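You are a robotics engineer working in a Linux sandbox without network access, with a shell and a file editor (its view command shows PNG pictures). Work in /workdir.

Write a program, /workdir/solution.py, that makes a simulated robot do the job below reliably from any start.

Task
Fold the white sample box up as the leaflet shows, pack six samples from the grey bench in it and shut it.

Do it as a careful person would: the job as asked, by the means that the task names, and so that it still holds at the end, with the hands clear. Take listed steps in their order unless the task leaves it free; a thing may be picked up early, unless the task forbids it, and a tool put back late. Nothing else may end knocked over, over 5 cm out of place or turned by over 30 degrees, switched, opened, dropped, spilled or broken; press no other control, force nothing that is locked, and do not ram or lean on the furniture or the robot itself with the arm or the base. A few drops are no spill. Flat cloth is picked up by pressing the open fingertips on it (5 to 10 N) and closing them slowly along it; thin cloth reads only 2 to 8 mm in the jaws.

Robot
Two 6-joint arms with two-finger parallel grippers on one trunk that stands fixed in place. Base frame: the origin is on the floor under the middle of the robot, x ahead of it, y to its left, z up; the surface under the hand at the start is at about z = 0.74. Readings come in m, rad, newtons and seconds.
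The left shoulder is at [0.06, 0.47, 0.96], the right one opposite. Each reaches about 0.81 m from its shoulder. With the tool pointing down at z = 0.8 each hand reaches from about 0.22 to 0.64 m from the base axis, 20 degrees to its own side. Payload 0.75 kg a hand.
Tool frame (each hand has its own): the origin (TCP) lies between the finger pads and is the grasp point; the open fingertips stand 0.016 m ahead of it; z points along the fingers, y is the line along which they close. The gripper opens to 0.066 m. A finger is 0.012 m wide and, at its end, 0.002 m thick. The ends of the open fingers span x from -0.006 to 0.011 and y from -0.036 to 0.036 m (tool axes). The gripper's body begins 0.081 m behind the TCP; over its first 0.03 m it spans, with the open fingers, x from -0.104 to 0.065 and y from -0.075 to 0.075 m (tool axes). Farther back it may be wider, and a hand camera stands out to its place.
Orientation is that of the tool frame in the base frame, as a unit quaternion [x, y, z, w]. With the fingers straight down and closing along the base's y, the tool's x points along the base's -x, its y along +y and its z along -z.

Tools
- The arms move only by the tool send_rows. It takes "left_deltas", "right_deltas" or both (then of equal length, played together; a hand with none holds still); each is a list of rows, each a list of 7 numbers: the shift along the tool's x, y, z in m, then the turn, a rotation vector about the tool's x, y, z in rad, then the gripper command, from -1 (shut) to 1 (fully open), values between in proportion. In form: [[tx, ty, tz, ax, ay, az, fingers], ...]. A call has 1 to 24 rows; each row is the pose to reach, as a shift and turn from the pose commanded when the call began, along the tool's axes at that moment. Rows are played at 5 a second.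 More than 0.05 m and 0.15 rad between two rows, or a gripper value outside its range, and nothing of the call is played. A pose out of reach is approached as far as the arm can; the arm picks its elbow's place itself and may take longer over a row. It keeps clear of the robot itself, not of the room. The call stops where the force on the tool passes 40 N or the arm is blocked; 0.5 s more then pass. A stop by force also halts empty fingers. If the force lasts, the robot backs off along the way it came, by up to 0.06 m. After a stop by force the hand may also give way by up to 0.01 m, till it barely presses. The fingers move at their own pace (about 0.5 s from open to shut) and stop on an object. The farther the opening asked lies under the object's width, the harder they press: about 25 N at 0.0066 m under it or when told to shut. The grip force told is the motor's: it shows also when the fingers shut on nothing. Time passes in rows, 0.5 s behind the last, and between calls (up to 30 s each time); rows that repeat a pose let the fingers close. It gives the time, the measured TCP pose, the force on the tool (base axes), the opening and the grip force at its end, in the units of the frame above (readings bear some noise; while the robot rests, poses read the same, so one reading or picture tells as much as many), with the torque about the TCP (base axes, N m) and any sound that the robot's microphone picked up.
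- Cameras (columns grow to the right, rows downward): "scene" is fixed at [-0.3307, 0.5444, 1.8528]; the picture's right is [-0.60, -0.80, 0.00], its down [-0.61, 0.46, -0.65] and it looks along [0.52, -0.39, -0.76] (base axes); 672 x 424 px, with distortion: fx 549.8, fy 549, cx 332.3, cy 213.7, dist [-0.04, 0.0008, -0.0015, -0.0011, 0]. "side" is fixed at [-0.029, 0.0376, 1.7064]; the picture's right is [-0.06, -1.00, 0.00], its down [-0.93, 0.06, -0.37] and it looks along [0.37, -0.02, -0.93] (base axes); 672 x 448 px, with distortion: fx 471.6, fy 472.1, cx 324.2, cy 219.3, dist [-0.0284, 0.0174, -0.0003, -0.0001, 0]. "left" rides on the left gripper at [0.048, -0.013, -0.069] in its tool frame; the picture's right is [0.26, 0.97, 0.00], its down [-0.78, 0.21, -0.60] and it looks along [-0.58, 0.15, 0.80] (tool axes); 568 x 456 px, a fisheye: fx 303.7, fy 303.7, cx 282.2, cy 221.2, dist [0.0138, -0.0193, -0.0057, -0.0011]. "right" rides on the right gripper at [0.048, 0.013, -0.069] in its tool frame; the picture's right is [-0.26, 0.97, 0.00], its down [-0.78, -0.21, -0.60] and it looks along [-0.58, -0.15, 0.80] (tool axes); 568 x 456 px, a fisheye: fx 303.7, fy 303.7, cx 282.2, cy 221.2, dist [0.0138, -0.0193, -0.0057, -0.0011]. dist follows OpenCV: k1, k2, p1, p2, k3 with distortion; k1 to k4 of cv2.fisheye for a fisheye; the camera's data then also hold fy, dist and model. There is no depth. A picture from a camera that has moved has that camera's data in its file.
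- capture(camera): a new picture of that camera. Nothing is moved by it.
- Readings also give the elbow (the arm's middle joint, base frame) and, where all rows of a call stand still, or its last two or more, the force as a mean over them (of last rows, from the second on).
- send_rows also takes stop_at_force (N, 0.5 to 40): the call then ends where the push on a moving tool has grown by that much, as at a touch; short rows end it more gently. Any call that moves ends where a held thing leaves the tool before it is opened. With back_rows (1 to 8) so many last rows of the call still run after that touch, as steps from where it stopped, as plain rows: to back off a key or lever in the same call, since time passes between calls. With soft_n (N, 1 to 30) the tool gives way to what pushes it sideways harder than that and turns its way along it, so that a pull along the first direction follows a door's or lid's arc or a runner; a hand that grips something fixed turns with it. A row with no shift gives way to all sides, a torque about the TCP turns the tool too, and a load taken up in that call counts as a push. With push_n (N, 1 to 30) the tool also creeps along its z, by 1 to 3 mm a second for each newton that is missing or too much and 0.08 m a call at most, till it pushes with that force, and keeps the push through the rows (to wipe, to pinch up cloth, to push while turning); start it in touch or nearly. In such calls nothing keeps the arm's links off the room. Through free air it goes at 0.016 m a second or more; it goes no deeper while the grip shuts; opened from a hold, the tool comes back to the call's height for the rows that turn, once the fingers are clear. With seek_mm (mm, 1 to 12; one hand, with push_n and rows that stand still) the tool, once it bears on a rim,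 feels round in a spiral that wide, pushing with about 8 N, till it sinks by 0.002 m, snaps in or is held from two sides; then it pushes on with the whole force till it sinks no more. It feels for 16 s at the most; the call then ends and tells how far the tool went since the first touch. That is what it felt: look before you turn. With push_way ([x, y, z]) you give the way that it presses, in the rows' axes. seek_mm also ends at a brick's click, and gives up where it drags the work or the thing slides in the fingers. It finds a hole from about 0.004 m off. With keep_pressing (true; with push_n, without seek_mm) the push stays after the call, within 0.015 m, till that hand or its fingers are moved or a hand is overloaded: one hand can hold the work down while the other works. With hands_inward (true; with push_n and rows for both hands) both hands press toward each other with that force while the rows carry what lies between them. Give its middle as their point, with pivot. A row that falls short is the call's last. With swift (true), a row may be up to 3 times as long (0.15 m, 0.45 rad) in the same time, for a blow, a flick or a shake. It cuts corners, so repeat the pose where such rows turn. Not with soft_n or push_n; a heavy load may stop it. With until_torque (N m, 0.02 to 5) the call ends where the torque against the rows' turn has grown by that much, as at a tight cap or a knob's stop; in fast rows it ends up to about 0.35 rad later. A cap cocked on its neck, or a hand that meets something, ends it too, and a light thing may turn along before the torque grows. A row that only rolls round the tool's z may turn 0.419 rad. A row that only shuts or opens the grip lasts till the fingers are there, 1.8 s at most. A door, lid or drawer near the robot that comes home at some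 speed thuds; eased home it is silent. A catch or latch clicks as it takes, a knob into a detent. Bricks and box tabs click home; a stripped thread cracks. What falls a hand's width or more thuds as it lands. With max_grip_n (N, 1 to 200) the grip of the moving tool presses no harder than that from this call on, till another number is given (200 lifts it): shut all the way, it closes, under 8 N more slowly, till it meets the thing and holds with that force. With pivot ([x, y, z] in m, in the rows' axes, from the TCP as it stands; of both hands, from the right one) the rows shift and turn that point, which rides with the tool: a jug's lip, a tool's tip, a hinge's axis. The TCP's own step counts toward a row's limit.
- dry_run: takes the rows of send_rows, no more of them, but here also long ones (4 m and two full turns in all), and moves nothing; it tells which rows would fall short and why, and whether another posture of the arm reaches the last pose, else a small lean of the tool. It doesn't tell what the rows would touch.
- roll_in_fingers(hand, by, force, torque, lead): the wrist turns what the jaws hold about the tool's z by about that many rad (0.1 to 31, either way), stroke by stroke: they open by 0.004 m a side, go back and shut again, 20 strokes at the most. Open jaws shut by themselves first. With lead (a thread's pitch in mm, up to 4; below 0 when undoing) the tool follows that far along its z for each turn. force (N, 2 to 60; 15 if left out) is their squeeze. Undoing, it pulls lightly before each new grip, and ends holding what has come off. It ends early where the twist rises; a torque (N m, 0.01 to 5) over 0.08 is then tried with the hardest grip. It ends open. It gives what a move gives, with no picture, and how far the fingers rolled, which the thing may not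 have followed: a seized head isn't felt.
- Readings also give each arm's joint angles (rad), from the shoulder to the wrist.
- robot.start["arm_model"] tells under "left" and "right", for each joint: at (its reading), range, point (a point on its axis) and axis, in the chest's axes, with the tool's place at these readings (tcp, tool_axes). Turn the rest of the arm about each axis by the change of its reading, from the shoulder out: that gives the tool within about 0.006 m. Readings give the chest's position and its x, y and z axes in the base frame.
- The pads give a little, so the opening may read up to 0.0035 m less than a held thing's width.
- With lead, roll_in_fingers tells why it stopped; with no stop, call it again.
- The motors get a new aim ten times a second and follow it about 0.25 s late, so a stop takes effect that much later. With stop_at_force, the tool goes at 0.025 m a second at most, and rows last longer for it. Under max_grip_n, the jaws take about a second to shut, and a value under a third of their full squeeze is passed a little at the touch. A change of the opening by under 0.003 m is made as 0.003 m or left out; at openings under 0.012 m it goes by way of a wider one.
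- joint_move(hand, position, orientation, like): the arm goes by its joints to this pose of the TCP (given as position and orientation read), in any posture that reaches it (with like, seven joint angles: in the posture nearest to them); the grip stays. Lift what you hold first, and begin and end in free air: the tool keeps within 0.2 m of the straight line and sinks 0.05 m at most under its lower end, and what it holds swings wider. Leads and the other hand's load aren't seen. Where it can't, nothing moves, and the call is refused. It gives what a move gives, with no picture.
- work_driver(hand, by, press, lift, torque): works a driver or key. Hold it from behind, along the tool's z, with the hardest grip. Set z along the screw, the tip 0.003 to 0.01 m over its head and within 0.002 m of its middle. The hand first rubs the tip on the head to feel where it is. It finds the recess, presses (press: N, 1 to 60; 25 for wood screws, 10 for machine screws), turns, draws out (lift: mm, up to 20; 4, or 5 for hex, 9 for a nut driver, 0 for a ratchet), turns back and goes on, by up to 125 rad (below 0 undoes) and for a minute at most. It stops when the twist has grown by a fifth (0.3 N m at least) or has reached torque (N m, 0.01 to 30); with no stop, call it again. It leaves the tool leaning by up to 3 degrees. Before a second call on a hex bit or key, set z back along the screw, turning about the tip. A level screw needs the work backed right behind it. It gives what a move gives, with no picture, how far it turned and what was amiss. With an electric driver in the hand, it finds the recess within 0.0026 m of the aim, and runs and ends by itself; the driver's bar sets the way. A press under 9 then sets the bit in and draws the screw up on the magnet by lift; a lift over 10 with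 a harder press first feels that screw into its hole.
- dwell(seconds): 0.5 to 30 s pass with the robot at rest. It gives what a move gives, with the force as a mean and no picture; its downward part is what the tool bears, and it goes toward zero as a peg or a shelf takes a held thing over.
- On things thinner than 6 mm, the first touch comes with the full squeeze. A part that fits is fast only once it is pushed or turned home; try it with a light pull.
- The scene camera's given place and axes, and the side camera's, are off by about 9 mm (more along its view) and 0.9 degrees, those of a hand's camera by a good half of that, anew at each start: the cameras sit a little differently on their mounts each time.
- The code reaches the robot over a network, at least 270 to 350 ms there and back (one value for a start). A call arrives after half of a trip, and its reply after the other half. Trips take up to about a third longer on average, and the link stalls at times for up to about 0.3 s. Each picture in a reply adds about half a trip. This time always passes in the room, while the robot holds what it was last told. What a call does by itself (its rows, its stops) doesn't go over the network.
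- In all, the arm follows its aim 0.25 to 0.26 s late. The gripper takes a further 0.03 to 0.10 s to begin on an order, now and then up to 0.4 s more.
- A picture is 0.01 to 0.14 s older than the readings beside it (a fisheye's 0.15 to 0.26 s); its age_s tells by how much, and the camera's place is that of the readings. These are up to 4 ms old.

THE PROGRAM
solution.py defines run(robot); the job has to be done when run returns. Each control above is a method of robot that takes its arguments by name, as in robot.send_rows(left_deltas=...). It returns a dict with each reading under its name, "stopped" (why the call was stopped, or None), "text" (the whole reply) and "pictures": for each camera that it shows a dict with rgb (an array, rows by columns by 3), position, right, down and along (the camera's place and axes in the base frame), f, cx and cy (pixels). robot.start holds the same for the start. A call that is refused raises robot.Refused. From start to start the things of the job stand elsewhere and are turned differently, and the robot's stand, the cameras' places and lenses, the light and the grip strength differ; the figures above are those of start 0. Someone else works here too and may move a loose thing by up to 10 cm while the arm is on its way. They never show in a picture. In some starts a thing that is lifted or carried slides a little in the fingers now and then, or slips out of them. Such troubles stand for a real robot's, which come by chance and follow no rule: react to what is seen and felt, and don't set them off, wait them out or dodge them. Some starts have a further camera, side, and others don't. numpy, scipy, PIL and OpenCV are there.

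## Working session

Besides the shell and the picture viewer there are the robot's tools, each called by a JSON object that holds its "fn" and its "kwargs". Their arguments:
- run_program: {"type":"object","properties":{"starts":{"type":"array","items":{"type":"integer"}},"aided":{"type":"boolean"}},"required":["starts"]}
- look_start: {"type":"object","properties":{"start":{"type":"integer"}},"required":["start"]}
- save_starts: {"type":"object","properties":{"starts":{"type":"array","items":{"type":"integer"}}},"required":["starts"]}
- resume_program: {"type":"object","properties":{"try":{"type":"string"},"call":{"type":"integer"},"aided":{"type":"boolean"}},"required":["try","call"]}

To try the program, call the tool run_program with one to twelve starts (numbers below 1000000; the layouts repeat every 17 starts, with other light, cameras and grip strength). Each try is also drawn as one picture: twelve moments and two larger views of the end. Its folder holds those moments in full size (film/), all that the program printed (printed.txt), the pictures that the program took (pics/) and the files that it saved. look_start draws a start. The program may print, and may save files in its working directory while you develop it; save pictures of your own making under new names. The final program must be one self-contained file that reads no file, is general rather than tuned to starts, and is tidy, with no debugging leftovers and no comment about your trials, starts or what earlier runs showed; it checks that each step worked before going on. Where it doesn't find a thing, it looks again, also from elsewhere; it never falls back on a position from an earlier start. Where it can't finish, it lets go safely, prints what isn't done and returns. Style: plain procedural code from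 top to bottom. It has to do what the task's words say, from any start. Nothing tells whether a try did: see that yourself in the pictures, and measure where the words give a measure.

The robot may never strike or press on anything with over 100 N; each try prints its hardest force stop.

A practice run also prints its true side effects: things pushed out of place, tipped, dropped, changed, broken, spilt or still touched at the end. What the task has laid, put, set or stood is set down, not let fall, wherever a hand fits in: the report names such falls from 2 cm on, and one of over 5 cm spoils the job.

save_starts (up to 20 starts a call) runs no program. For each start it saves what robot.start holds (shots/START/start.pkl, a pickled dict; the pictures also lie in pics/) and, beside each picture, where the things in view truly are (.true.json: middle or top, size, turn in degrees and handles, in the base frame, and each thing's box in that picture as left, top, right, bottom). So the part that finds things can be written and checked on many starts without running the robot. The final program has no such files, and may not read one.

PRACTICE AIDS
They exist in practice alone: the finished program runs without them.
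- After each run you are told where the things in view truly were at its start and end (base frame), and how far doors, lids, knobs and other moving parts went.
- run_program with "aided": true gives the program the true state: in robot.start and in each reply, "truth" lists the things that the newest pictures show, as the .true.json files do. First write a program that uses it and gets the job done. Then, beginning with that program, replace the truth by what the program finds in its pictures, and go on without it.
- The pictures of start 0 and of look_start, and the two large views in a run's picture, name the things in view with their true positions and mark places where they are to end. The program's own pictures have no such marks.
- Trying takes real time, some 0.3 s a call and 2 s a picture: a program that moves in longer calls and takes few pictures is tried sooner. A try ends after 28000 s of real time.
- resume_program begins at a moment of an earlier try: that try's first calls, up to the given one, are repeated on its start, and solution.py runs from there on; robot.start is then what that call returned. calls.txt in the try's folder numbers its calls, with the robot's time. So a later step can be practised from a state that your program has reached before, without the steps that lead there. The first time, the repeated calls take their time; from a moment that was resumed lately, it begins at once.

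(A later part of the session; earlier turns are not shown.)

```bash
cd /workdir && wc -l src/*.py && cat build.sh res.py
```

```text
  214 src/a_geom.py
  224 src/b_see.py
   73 src/bb_find.py
  185 src/c_move.py
  399 src/d_job.py
  161 src/x_dev.py
 1256 total
#!/bin/bash
cd /workdir; cat src/[a-w]*_*.py src/x_dev.py ${1:-exp.py} > solution.py; python3 -m py_compile solution.py
# python3 res.py RUN START LABEL : build solution.py that resumes from that checkpoint
import sys,glob,pickle,base64,zlib,subprocess
subprocess.run(['./build.sh']+sys.argv[4:])
d=glob.glob(f'runs/{int(sys.argv[1]):03d}_start{sys.argv[2]}')[0]
c=pickle.load(open(d+'/ckpt.pkl','rb'))[sys.argv[3]]
st=pickle.loads(c[1]); st['reply']={k:v for k,v in st['reply'].items() if k!='pictures'}
c=(c[0],pickle.dumps(st),c[2])
open('solution.py','a').write(f'\n\nRESUME = "{base64.b64encode(zlib.compress(pickle.dumps(c))).decode()}"\nFROM = "{sys.argv[3]}"\n')
print('try',d[5:],'call',c[0])
```

```bash
cd /workdir && cat src/a_geom.py src/c_move.py
```

```text
"""Fold the sample box as its leaflet shows, pack the six samples in it and shut it."""
import re

import cv2
import numpy as np
from scipy import ndimage
from scipy.spatial.transform import Rotation

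HANDS = ("left", "right")
BENCH = 0.74
CARD = 0.003
MM = 0.001
X, Y, Z = np.eye(3)
S = {}


class Stuck(Exception):
    """A step that could not be finished."""


# ---------------------------------------------------------------- frames

def turn(axis, degrees):
    return Rotation.from_rotvec(np.radians(degrees) * np.asarray(axis, float)).as_matrix()


def frame(R=np.eye(3), p=(0, 0, 0)):
    T = np.eye(4)
    T[:3, :3], T[:3, 3] = R, p
    return T


def inv(T):
    return frame(T[:3, :3].T, -T[:3, :3].T @ T[:3, 3])


def put(T, points):
    return np.asarray(points, float) @ T[:3, :3].T + T[:3, 3]


def unit(v):
    return np.asarray(v, float) / (np.linalg.norm(v, axis=-1, keepdims=True) + 1e-12)


def spin(v):
    return cv2.Rodrigues(np.array(v, float))[0]


def rotvec(R):
    return Rotation.from_matrix(R).as_rotvec()


def small(e):
    """The frame of a rotation vector and a shift."""
    return frame(spin(e[:3]), e[3:])


def about(point, axis, degrees):
    R = turn(axis, degrees)
    return frame(R, point - R @ point)


def shifted(T, by):
    return frame(T[:3, :3], T[:3, 3] + by)


def blend(A, B, t):
    return frame(A[:3, :3] @ spin(t * rotvec(A[:3, :3].T @ B[:3, :3])), A[:3, 3] * (1 - t) + B[:3, 3] * t)


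def twists(T):
    """The six motions of a frame about and along its own axes, as columns (turn, speed at the origin)."""
    axes = T[:3, :3].T
    return np.r_[np.c_[axes, np.cross(T[:3, 3], axes)], np.c_[0 * axes, axes]].T


# ---------------------------------------------------------------- arms

SIGN = {"left": np.array([-1, 1, 1, -1, 1, -1.0]), "right": np.ones(6)}
SHOULDER = {"left": np.array([0.06, 0.47, 0.96]), "right": np.array([0.06, -0.47, 0.96])}
LOW = np.array([-3.05, -1.81, 0.2, -3.05, -1.83, -3.05])
HIGH = np.array([3.05, 1.22, 3.1, 3.05, 2.19, 3.05])
FLANGE = frame([[0, 0, 1], [0, 1, 0], [-1, 0, 0]], [0.1998, 0, 0])
AXES = (Z, Y, Y, X, Y, X)
LINKS = (np.eye(4), frame(turn(Y, -90), [0.06, 0, 0.3]), frame(p=[0.3, 0, 0]), np.eye(4), np.eye(4), FLANGE)
GIVE = np.array([0.012, 0.0038, 0.0044, 0.03, 0.02, 0.05])
TIP = np.array([0.0035, 0, 0.016])
JAW = 0.066


def chain(hand, q, errors=np.zeros(42)):
    """The frames before each joint and that of the tool; each carries six small errors."""
    T, frames = frame(p=SHOULDER[hand]), []
    for j, angle in enumerate(q * SIGN[hand]):
        T = T @ small(errors[6 * j:6 * j + 6])
        frames.append(T)
        T = T @ frame(spin(AXES[j] * angle)) @ LINKS[j]
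    return frames + [T @ small(errors[36:42])]


def joints_for(hand, T, like=None):
    """Joint angles for a tool pose (the nearest stretch if out of reach); the wrist is turned as in `like`."""
    R = T[:3, :3] @ FLANGE[:3, :3].T
    w = T[:3, 3] - R[:, 0] * FLANGE[0, 3] - SHOULDER[hand]
    upper, crook = np.hypot(0.06, 0.3), np.arctan2(0.06, 0.3)
    d = np.clip(np.linalg.norm(w), 0.02, upper + 0.29999)
    waist = np.arctan2(w[1], w[0])
    lift = np.arctan2(np.hypot(w[0], w[1]), w[2]) - np.arccos((upper ** 2 + d * d - 0.09) / (2 * upper * d)) - crook
    elbow = np.pi - np.arccos((upper ** 2 + 0.09 - d * d) / (0.6 * upper)) + crook
    M = (spin(Z * waist) @ spin(Y * (lift + elbow - np.pi / 2))).T @ R
    roll, pitch, twist = np.arctan2(M[1, 0], -M[2, 0]), np.arccos(np.clip(M[0, 0], -1, 1)), np.arctan2(M[0, 1], M[0, 2])
    q = np.array([waist, lift, elbow, roll, pitch, twist]) * SIGN[hand]
    flipped = q - np.pi * np.sign(q) * [0, 0, 0, 1, 0, 1] - 2 * q * [0, 0, 0, 0, 1, 0]
    return q if like is None or abs(q - like).sum() <= abs(flipped - like).sum() else flipped


def slack(q):
    """How far the joints are from their nearest limit, in rad."""
    return min((q - LOW).min(), (HIGH - q).min())


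# ---------------------------------------------------------------- the box (mm, as it lies flat)

def mirrored(points):
    return [(-x, y) for x, y in points[::-1]]


def symmetric(points):
    return points + mirrored(points)


SIDE = [(96.5, -78.5), (141.4, -78.5), (141.4, 78.5), (96.5, 78.5)]
FRONT_EAR = [(99.5, -135.6), (130.1, -135.6), (139.5, -117.1), (139.5, -78.5), (99.5, -78.5)]
BACK_EAR = [(99.5, 78.5), (139.4, 78.5), (139.4, 111), (129.3, 130.8), (99.5, 130.8)]
WING = [(92.5, 133.9), (100.3, 136.7), (109.4, 143.6), (118.4, 155.4), (128.7, 174.6), (128.7, 258.4), (92.5, 272.5)]
# name: parent, a point of the crease, its axis, the outline
PANELS = {
    "base": (None, (0, 0), Z, symmetric([(96.5, -81.5), (96.5, 81.5)])),
    "left side": ("base", (-96.5, 0), Y, mirrored(SIDE)),
    "right side": ("base", (96.5, 0), -Y, SIDE),
    "left front ear": ("left side", (0, -78.5), -X, mirrored(FRONT_EAR)),
    "right front ear": ("right side", (0, -78.5), -X, FRONT_EAR),
    "left back ear": ("left side", (0, 78.5), X, mirrored(BACK_EAR)),
    "right back ear": ("right side", (0, 78.5), X, BACK_EAR),
    "front wall": ("base", (0, -81.5), -X, symmetric([(97.5, -126.5), (97.5, -81.5)])),
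    "wall top": ("front wall", (0, -126.5), -X, symmetric([(94, -133.5), (94, -126.5)])),
    "inner wall": ("wall top", (0, -133.5), -X, symmetric([(90.8, -175.5), (93.6, -133.5)])),
    "back wall": ("base", (0, 81.5), X, symmetric([(96.5, 81.5), (96.5, 126.5)])),
    "lid": ("back wall", (0, 126.5), X, symmetric([(92.5, 126.5), (92.5, 279.5)])),
    "left lid wing": ("lid", (-92.5, 0), Y, mirrored(WING)),
    "right lid wing": ("lid", (92.5, 0), -Y, WING),
    "lid flap": ("lid", (0, 279.5), X, symmetric([(87, 279.5), (75.4, 315.6)])),
}
NAMES = list(PANELS)
FOLDS = NAMES[1:]


def crease(name):
    """A point of the crease and its axis, in the flat blank."""
    _, (x, y), axis, _ = PANELS[name]
    return np.array([x * MM, y * MM, CARD / 2]), axis


def panel_frames(base, angles):
    """Where each panel has carried the flat blank's frame; angles in degrees by name."""
    frames = {"base": base}
    for name in FOLDS:
        frames[name] = frames[PANELS[name][0]] @ about(*crease(name), angles[name])
    return frames


def hangs_on(name, fold):
    return name is not None and (name == fold or hangs_on(PANELS[name][0], fold))


def rim_points():
    """Points along every panel's outline: panel, place, outward normal, and whether they lie on a crease."""
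    rows = []
    for index, name in enumerate(NAMES):
        corners = np.array(PANELS[name][3]) * MM
        creases = [crease(n) for n in FOLDS if name in (n, PANELS[n][0])]
        for a, b in zip(corners, np.roll(corners, -1, 0)):
            length = np.linalg.norm(b - a)
            way = (b - a) / length
            for s in np.linspace(0.0025, length - 0.0025, int(length / 0.005)) if length > 0.008 else []:
                p = np.r_[a + way * s, CARD / 2]
                joined = any(np.linalg.norm(np.cross(p - c, axis)) < 1e-4 for c, axis in creases)
                if name == "inner wall" and p[1] < -0.175:
                    if min(abs(abs(p[0]) - 0.0345), abs(abs(p[0]) - 0.0705)) < 0.003:
                        continue
                    p[1] -= CARD * (0.0345 < abs(p[0]) < 0.0705)
                rows.append([index, *p, way[1], -way[0], 0, joined])
    rows = np.array(rows)
    return rows[:, 0].astype(int), rows[:, 1:4], rows[:, 4:7], rows[:, 7] > 0


RIM_PANEL, RIM_PLACE, RIM_NORMAL, RIM_CREASE = rim_points()
CARRIES = np.array([[hangs_on(name, fold) for fold in FOLDS] for name in NAMES])


def first_hit(frames, eye, ways, skip=None):
    """For rays from the eye: the distance to the first panel met (inf if none) and its index."""
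    best, which = np.full(len(ways), np.inf), np.full(len(ways), -1)
    for index, name in enumerate(NAMES):
        T = frames[name]
        o, d = put(inv(T), eye), ways @ T[:3, :3]
        t = (CARD / 2 - o[2]) / (d[:, 2] + 1e-12)
        at = o[:2] + t[:, None] * d[:, :2]
        corners = np.array(PANELS[name][3]) * MM
        edges = np.roll(corners, -1, 0) - corners
        inside = ((at[:, None, 1] - corners[:, 1]) * edges[:, 0] >= (at[:, None, 0] - corners[:, 0]) * edges[:, 1]).all(1)
        nearer = inside & (t > 0) & (t < best) & (skip != index)
        best[nearer], which[nearer] = t[nearer], index
    return best, which


# ---------------------------------------------------------------- moving

def joint_lags(hand, q):
    """How far each joint sags under the arm's weight, and how far its friction holds it back, in rad."""
    frames = chain(hand, q)
    points = np.array([frames[1][:3, 3], frames[2][:3, 3], frames[4][:3, 3], put(frames[6], [-0.015, 0, -0.1])])
    weights = np.array([4.0, 6.1, 6.9, 6.1])
    load = np.zeros(6)
    for j, first in ((1, 0), (2, 1), (3, 3), (4, 3)):
        load[j] = np.cross(weights[first:] @ (points[first:] - frames[j][:3, 3]), -Z) @ frames[j][:3, :3] @ AXES[j] * SIGN[hand][j]
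    return load * [0, 0.0026, 0.0025, 0.012, 0.012, 0], [0.0035, 0.003, 0.004, 0.002, 0.002, 0.005] + abs(load) * [0, 0.0013, 0.0013, 0, 0, 0]


def note(reply):
    S["reply"] = reply
    for hand in HANDS:
        q = np.delete(reply[hand + "_joint angles"], 2)
        S["q"][hand] = joints_for(hand, frame(chain(hand, q)[-1][:3, :3], reply[hand + "_position"] + S["tcp_fix"][hand] @ chain(hand, q)[-1][:3, :3].T), q)
    return reply


def begin(robot):
    start = robot.start
    S.update(robot=robot, q={}, aim={}, goal={}, drag={}, strain={}, mount={}, tcp_fix={}, opening={}, pins={}, adrift=set(HANDS))
    begin_estimate()
    for hand in HANDS:
        model = start["arm_model"][hand]
        q = np.delete(model["at"], 2)
        T = chain(hand, q)[-1]
        S["mount"][hand] = inv(T) @ given_pose(start["pictures"][hand])
        S["tcp_fix"][hand] = (T[:3, 3] - model["tcp"] - start["chest position"]) @ T[:3, :3]
        S["q"][hand], S["goal"][hand], S["opening"][hand] = q, q, JAW
        S["drag"][hand] = S["strain"][hand] = np.zeros(6)
    S["reply"] = start


def solve(hand, T, like):
    """The joint readings at which the tool truly is at T."""
    q = joints_for(hand, T, like)
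    for _ in range(3):
        q = joints_for(hand, T @ inv(true_tool(hand, q)) @ chain(hand, q)[-1], q)
    return q


def where(hand):
    return true_tool(hand, S["q"][hand])


def meant(hand):
    return true_tool(hand, S["goal"][hand])


def told(hand, q):
    """The pose to command for joint angles q."""
    return chain(hand, q)[-1] @ frame(p=-S["tcp_fix"][hand])


def swing(hand, T):
    """Go to T by the joints, through free air. After this the commanded pose is known exactly."""
    q = solve(hand, T, S["goal"][hand])
    aim = told(hand, q - joint_lags(hand, q)[0])
    S["adrift"].discard(hand)
    note(S["robot"].joint_move(hand=hand, position=aim[:3, 3].tolist(), like=np.insert(q, 2, 0).tolist(),
                               orientation=Rotation.from_matrix(aim[:3, :3]).as_quat().tolist()))
    S["aim"][hand], S["goal"][hand], S["drag"][hand], S["strain"][hand] = aim, q, np.zeros(6), np.zeros(6)


def between(A, B, step=0.025, degrees=6):
    count = int(max(np.linalg.norm(B[:3, 3] - A[:3, 3]) / step, np.degrees(np.linalg.norm(rotvec(A[:3, :3].T @ B[:3, :3]))) / degrees)) + 1
    return [blend(A, B, (k + 1) / count) for k in range(count)]


def row(T, opening=None, force=None, at=None):
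    """One row: the tool's true pose, the jaws' opening, and a force that the hand is to exert at a point."""
    return T, opening, np.zeros(6) if force is None else np.r_[np.cross(put(T, TIP) if at is None else at, force), force]


def command(hand, T, opening, wrench):
    """The pose and grip to command for a row. It leads the joints' sag and friction, and the force asked for."""
    q = solve(hand, T, S["goal"][hand])
    strain = GIVE * SIGN[hand] * [wrench @ twists(F)[:, :3] @ axis for F, axis in zip(chain(hand, q), AXES)]
    S["drag"][hand] = np.clip(S["drag"][hand] + (q + strain - S["goal"][hand] - S["strain"][hand]) / 0.002, -1, 1)
    S["goal"][hand], S["strain"][hand] = q, strain
    S["opening"][hand] = S["opening"][hand] if opening is None else opening
    sag, friction = joint_lags(hand, q)
    return told(hand, q + strain - sag + 0.9 * friction * S["drag"][hand]), np.clip(2 * S["opening"][hand] / JAW - 1, -1, 1)


def play(paths, **options):
    """Play rows, {hand: [row, ...]}, while a hand that pins keeps pressing. False if the robot stopped short."""
    steps, last = [], dict(S["aim"])
    for k in range(max(len(path) for path in paths.values())):
        aims = {hand: command(hand, *path[min(k, len(path) - 1)]) for hand, path in paths.items()}
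        parts = max(len(between(last[hand], aim, 0.048, 8.4)) for hand, (aim, _) in aims.items())
        steps += [dict(S["pins"], **{hand: (blend(last[hand], aim, (i + 1) / parts), grip) for hand, (aim, grip) in aims.items()}) for i in range(parts)]
        last = {hand: aim for hand, (aim, _) in aims.items()}
    while steps:
        now, steps, rows = steps[:24], steps[24:], {}
        for hand in now[0]:
            deltas = [(inv(S["aim"][hand]) @ step[hand][0], step[hand][1]) for step in now]
            rows[hand + "_deltas"] = [[*D[:3, 3].tolist(), *rotvec(D[:3, :3]).tolist(), float(grip)] for D, grip in deltas]
            S["aim"][hand] = now[-1][hand][0]
        reply = note(S["robot"].send_rows(**rows, **options))
        if reply["stopped"] or any("out of reach" in key for key in reply):
            for hand in HANDS if reply["stopped"] else paths:
                S["aim"][hand] = told(hand, S["q"][hand] - joint_lags(hand, S["q"][hand])[0])
                S["adrift"].add(hand)
            if "left the tool" not in str(reply["stopped"]):
                for hand in set(HANDS) - set(S["pins"]):
                    S["goal"][hand], S["strain"][hand] = S["q"][hand], np.zeros(6)
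                return False
            steps = now[max(0, int(re.search(r"row (\d+)", reply["text"]).group(1)) - 2):] + steps
    return True


def move(hand, T, opening=None, step=0.025, **options):
    return play({hand: [row(pose, opening) for pose in between(meant(hand), T, step)]}, **options)


def settle(hand, T, within=0.0008, tries=3):
    """Bring the fingertips to T against the joints' friction."""
    for _ in range(tries):
        if np.linalg.norm(put(where(hand), TIP) - put(T, TIP)) < within:
            break
        q = solve(hand, T, S["goal"][hand])
        miss = q - S["q"][hand]
        sag, friction = joint_lags(hand, q)
        lead = joints_for(hand, S["aim"][hand] @ frame(p=S["tcp_fix"][hand]), q) - S["q"][hand] + sag
        way = np.sign(miss) * (abs(miss) > 0.0008)
        lead = np.where(way == 0, lead, way * np.maximum(lead * way, 0.8 * friction))
        aim = told(hand, q - sag + lead)
        delta = inv(S["aim"][hand]) @ aim
        row = np.r_[delta[:3, 3], rotvec(delta[:3, :3]), np.clip(2 * S["opening"][hand] / JAW - 1, -1, 1)].tolist()
        S["aim"][hand], S["goal"][hand], S["drag"][hand] = aim, q, np.clip(lead / friction, -1, 1)
        note(S["robot"].send_rows(**{hand + "_deltas": [row, row]}))


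def picture(name):
    return prepare(name, S["robot"].capture(camera=name)["pictures"][name])


def pose_at(point, along, closing):
    """The tool pose with the middle of its fingertips at a point, its fingers and its jaws in these directions."""
    z = unit(along)
    y = unit(np.asarray(closing, float) - z * np.dot(closing, z))
    R = np.array([np.cross(y, z), y, z]).T
    return frame(R, point - R @ TIP)


def view_pose(hand, target, distance, along, closing):
    """The tool pose whose camera has the target a little above the middle of its picture."""
    R = pose_at(target, along, closing)[:3, :3]
    return frame(R, target - R @ (S["mount"][hand][:3, 3] + distance * unit(S["mount"][hand][:3, :3] @ [0, -0.25, 1])))


def finger_at(point, along, closing, opening):
    """The tool pose with the inner edge of one fingertip at a point; the other finger lies toward `closing`."""
    T = pose_at(point, along, closing)
    return shifted(T, T[:3, 1] * opening / 2)


def flipped(T, stalk):
    """The same grip, turned so that the side with the long camera stalk faces that way."""
    if T[:3, 0] @ stalk <= 0:
        return T
    return pose_at(put(T, TIP), T[:3, 2], -T[:3, 1])


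def travel(hand, T, opening=None, height=0.09):
    """Up, across by the joints with the fingertips at least this high, and down to T."""
    start = meant(hand)
    up, over = (shifted(P, Z * max(0, BENCH + height - put(P, TIP)[2])) for P in (start, T))
    a, b = solve(hand, up, S["goal"][hand]), solve(hand, over, None)
    across = [true_tool(hand, q) for q in np.linspace(a, b, 13)]
    count = max(len(between(P, Q, 0.04 / 12, 7.5 / 12)) for P, Q in zip(across, across[1:]))
    across = [true_tool(hand, q) for q in np.linspace(a, b, count + 1)[1:]]
    across = [shifted(P, Z * max(0, BENCH + height - put(P, TIP)[2])) for P in across]
    rows = [row(P) for P in between(start, up, 0.02)]
    if hand in S["adrift"] and play({hand: rows}):
        swing(hand, up)
        rows = []
    if not play({hand: rows + [row(P, opening) for P in across + between(over, T, 0.02)]}):
        raise Stuck(f"the {hand} hand was stopped on its way")
```

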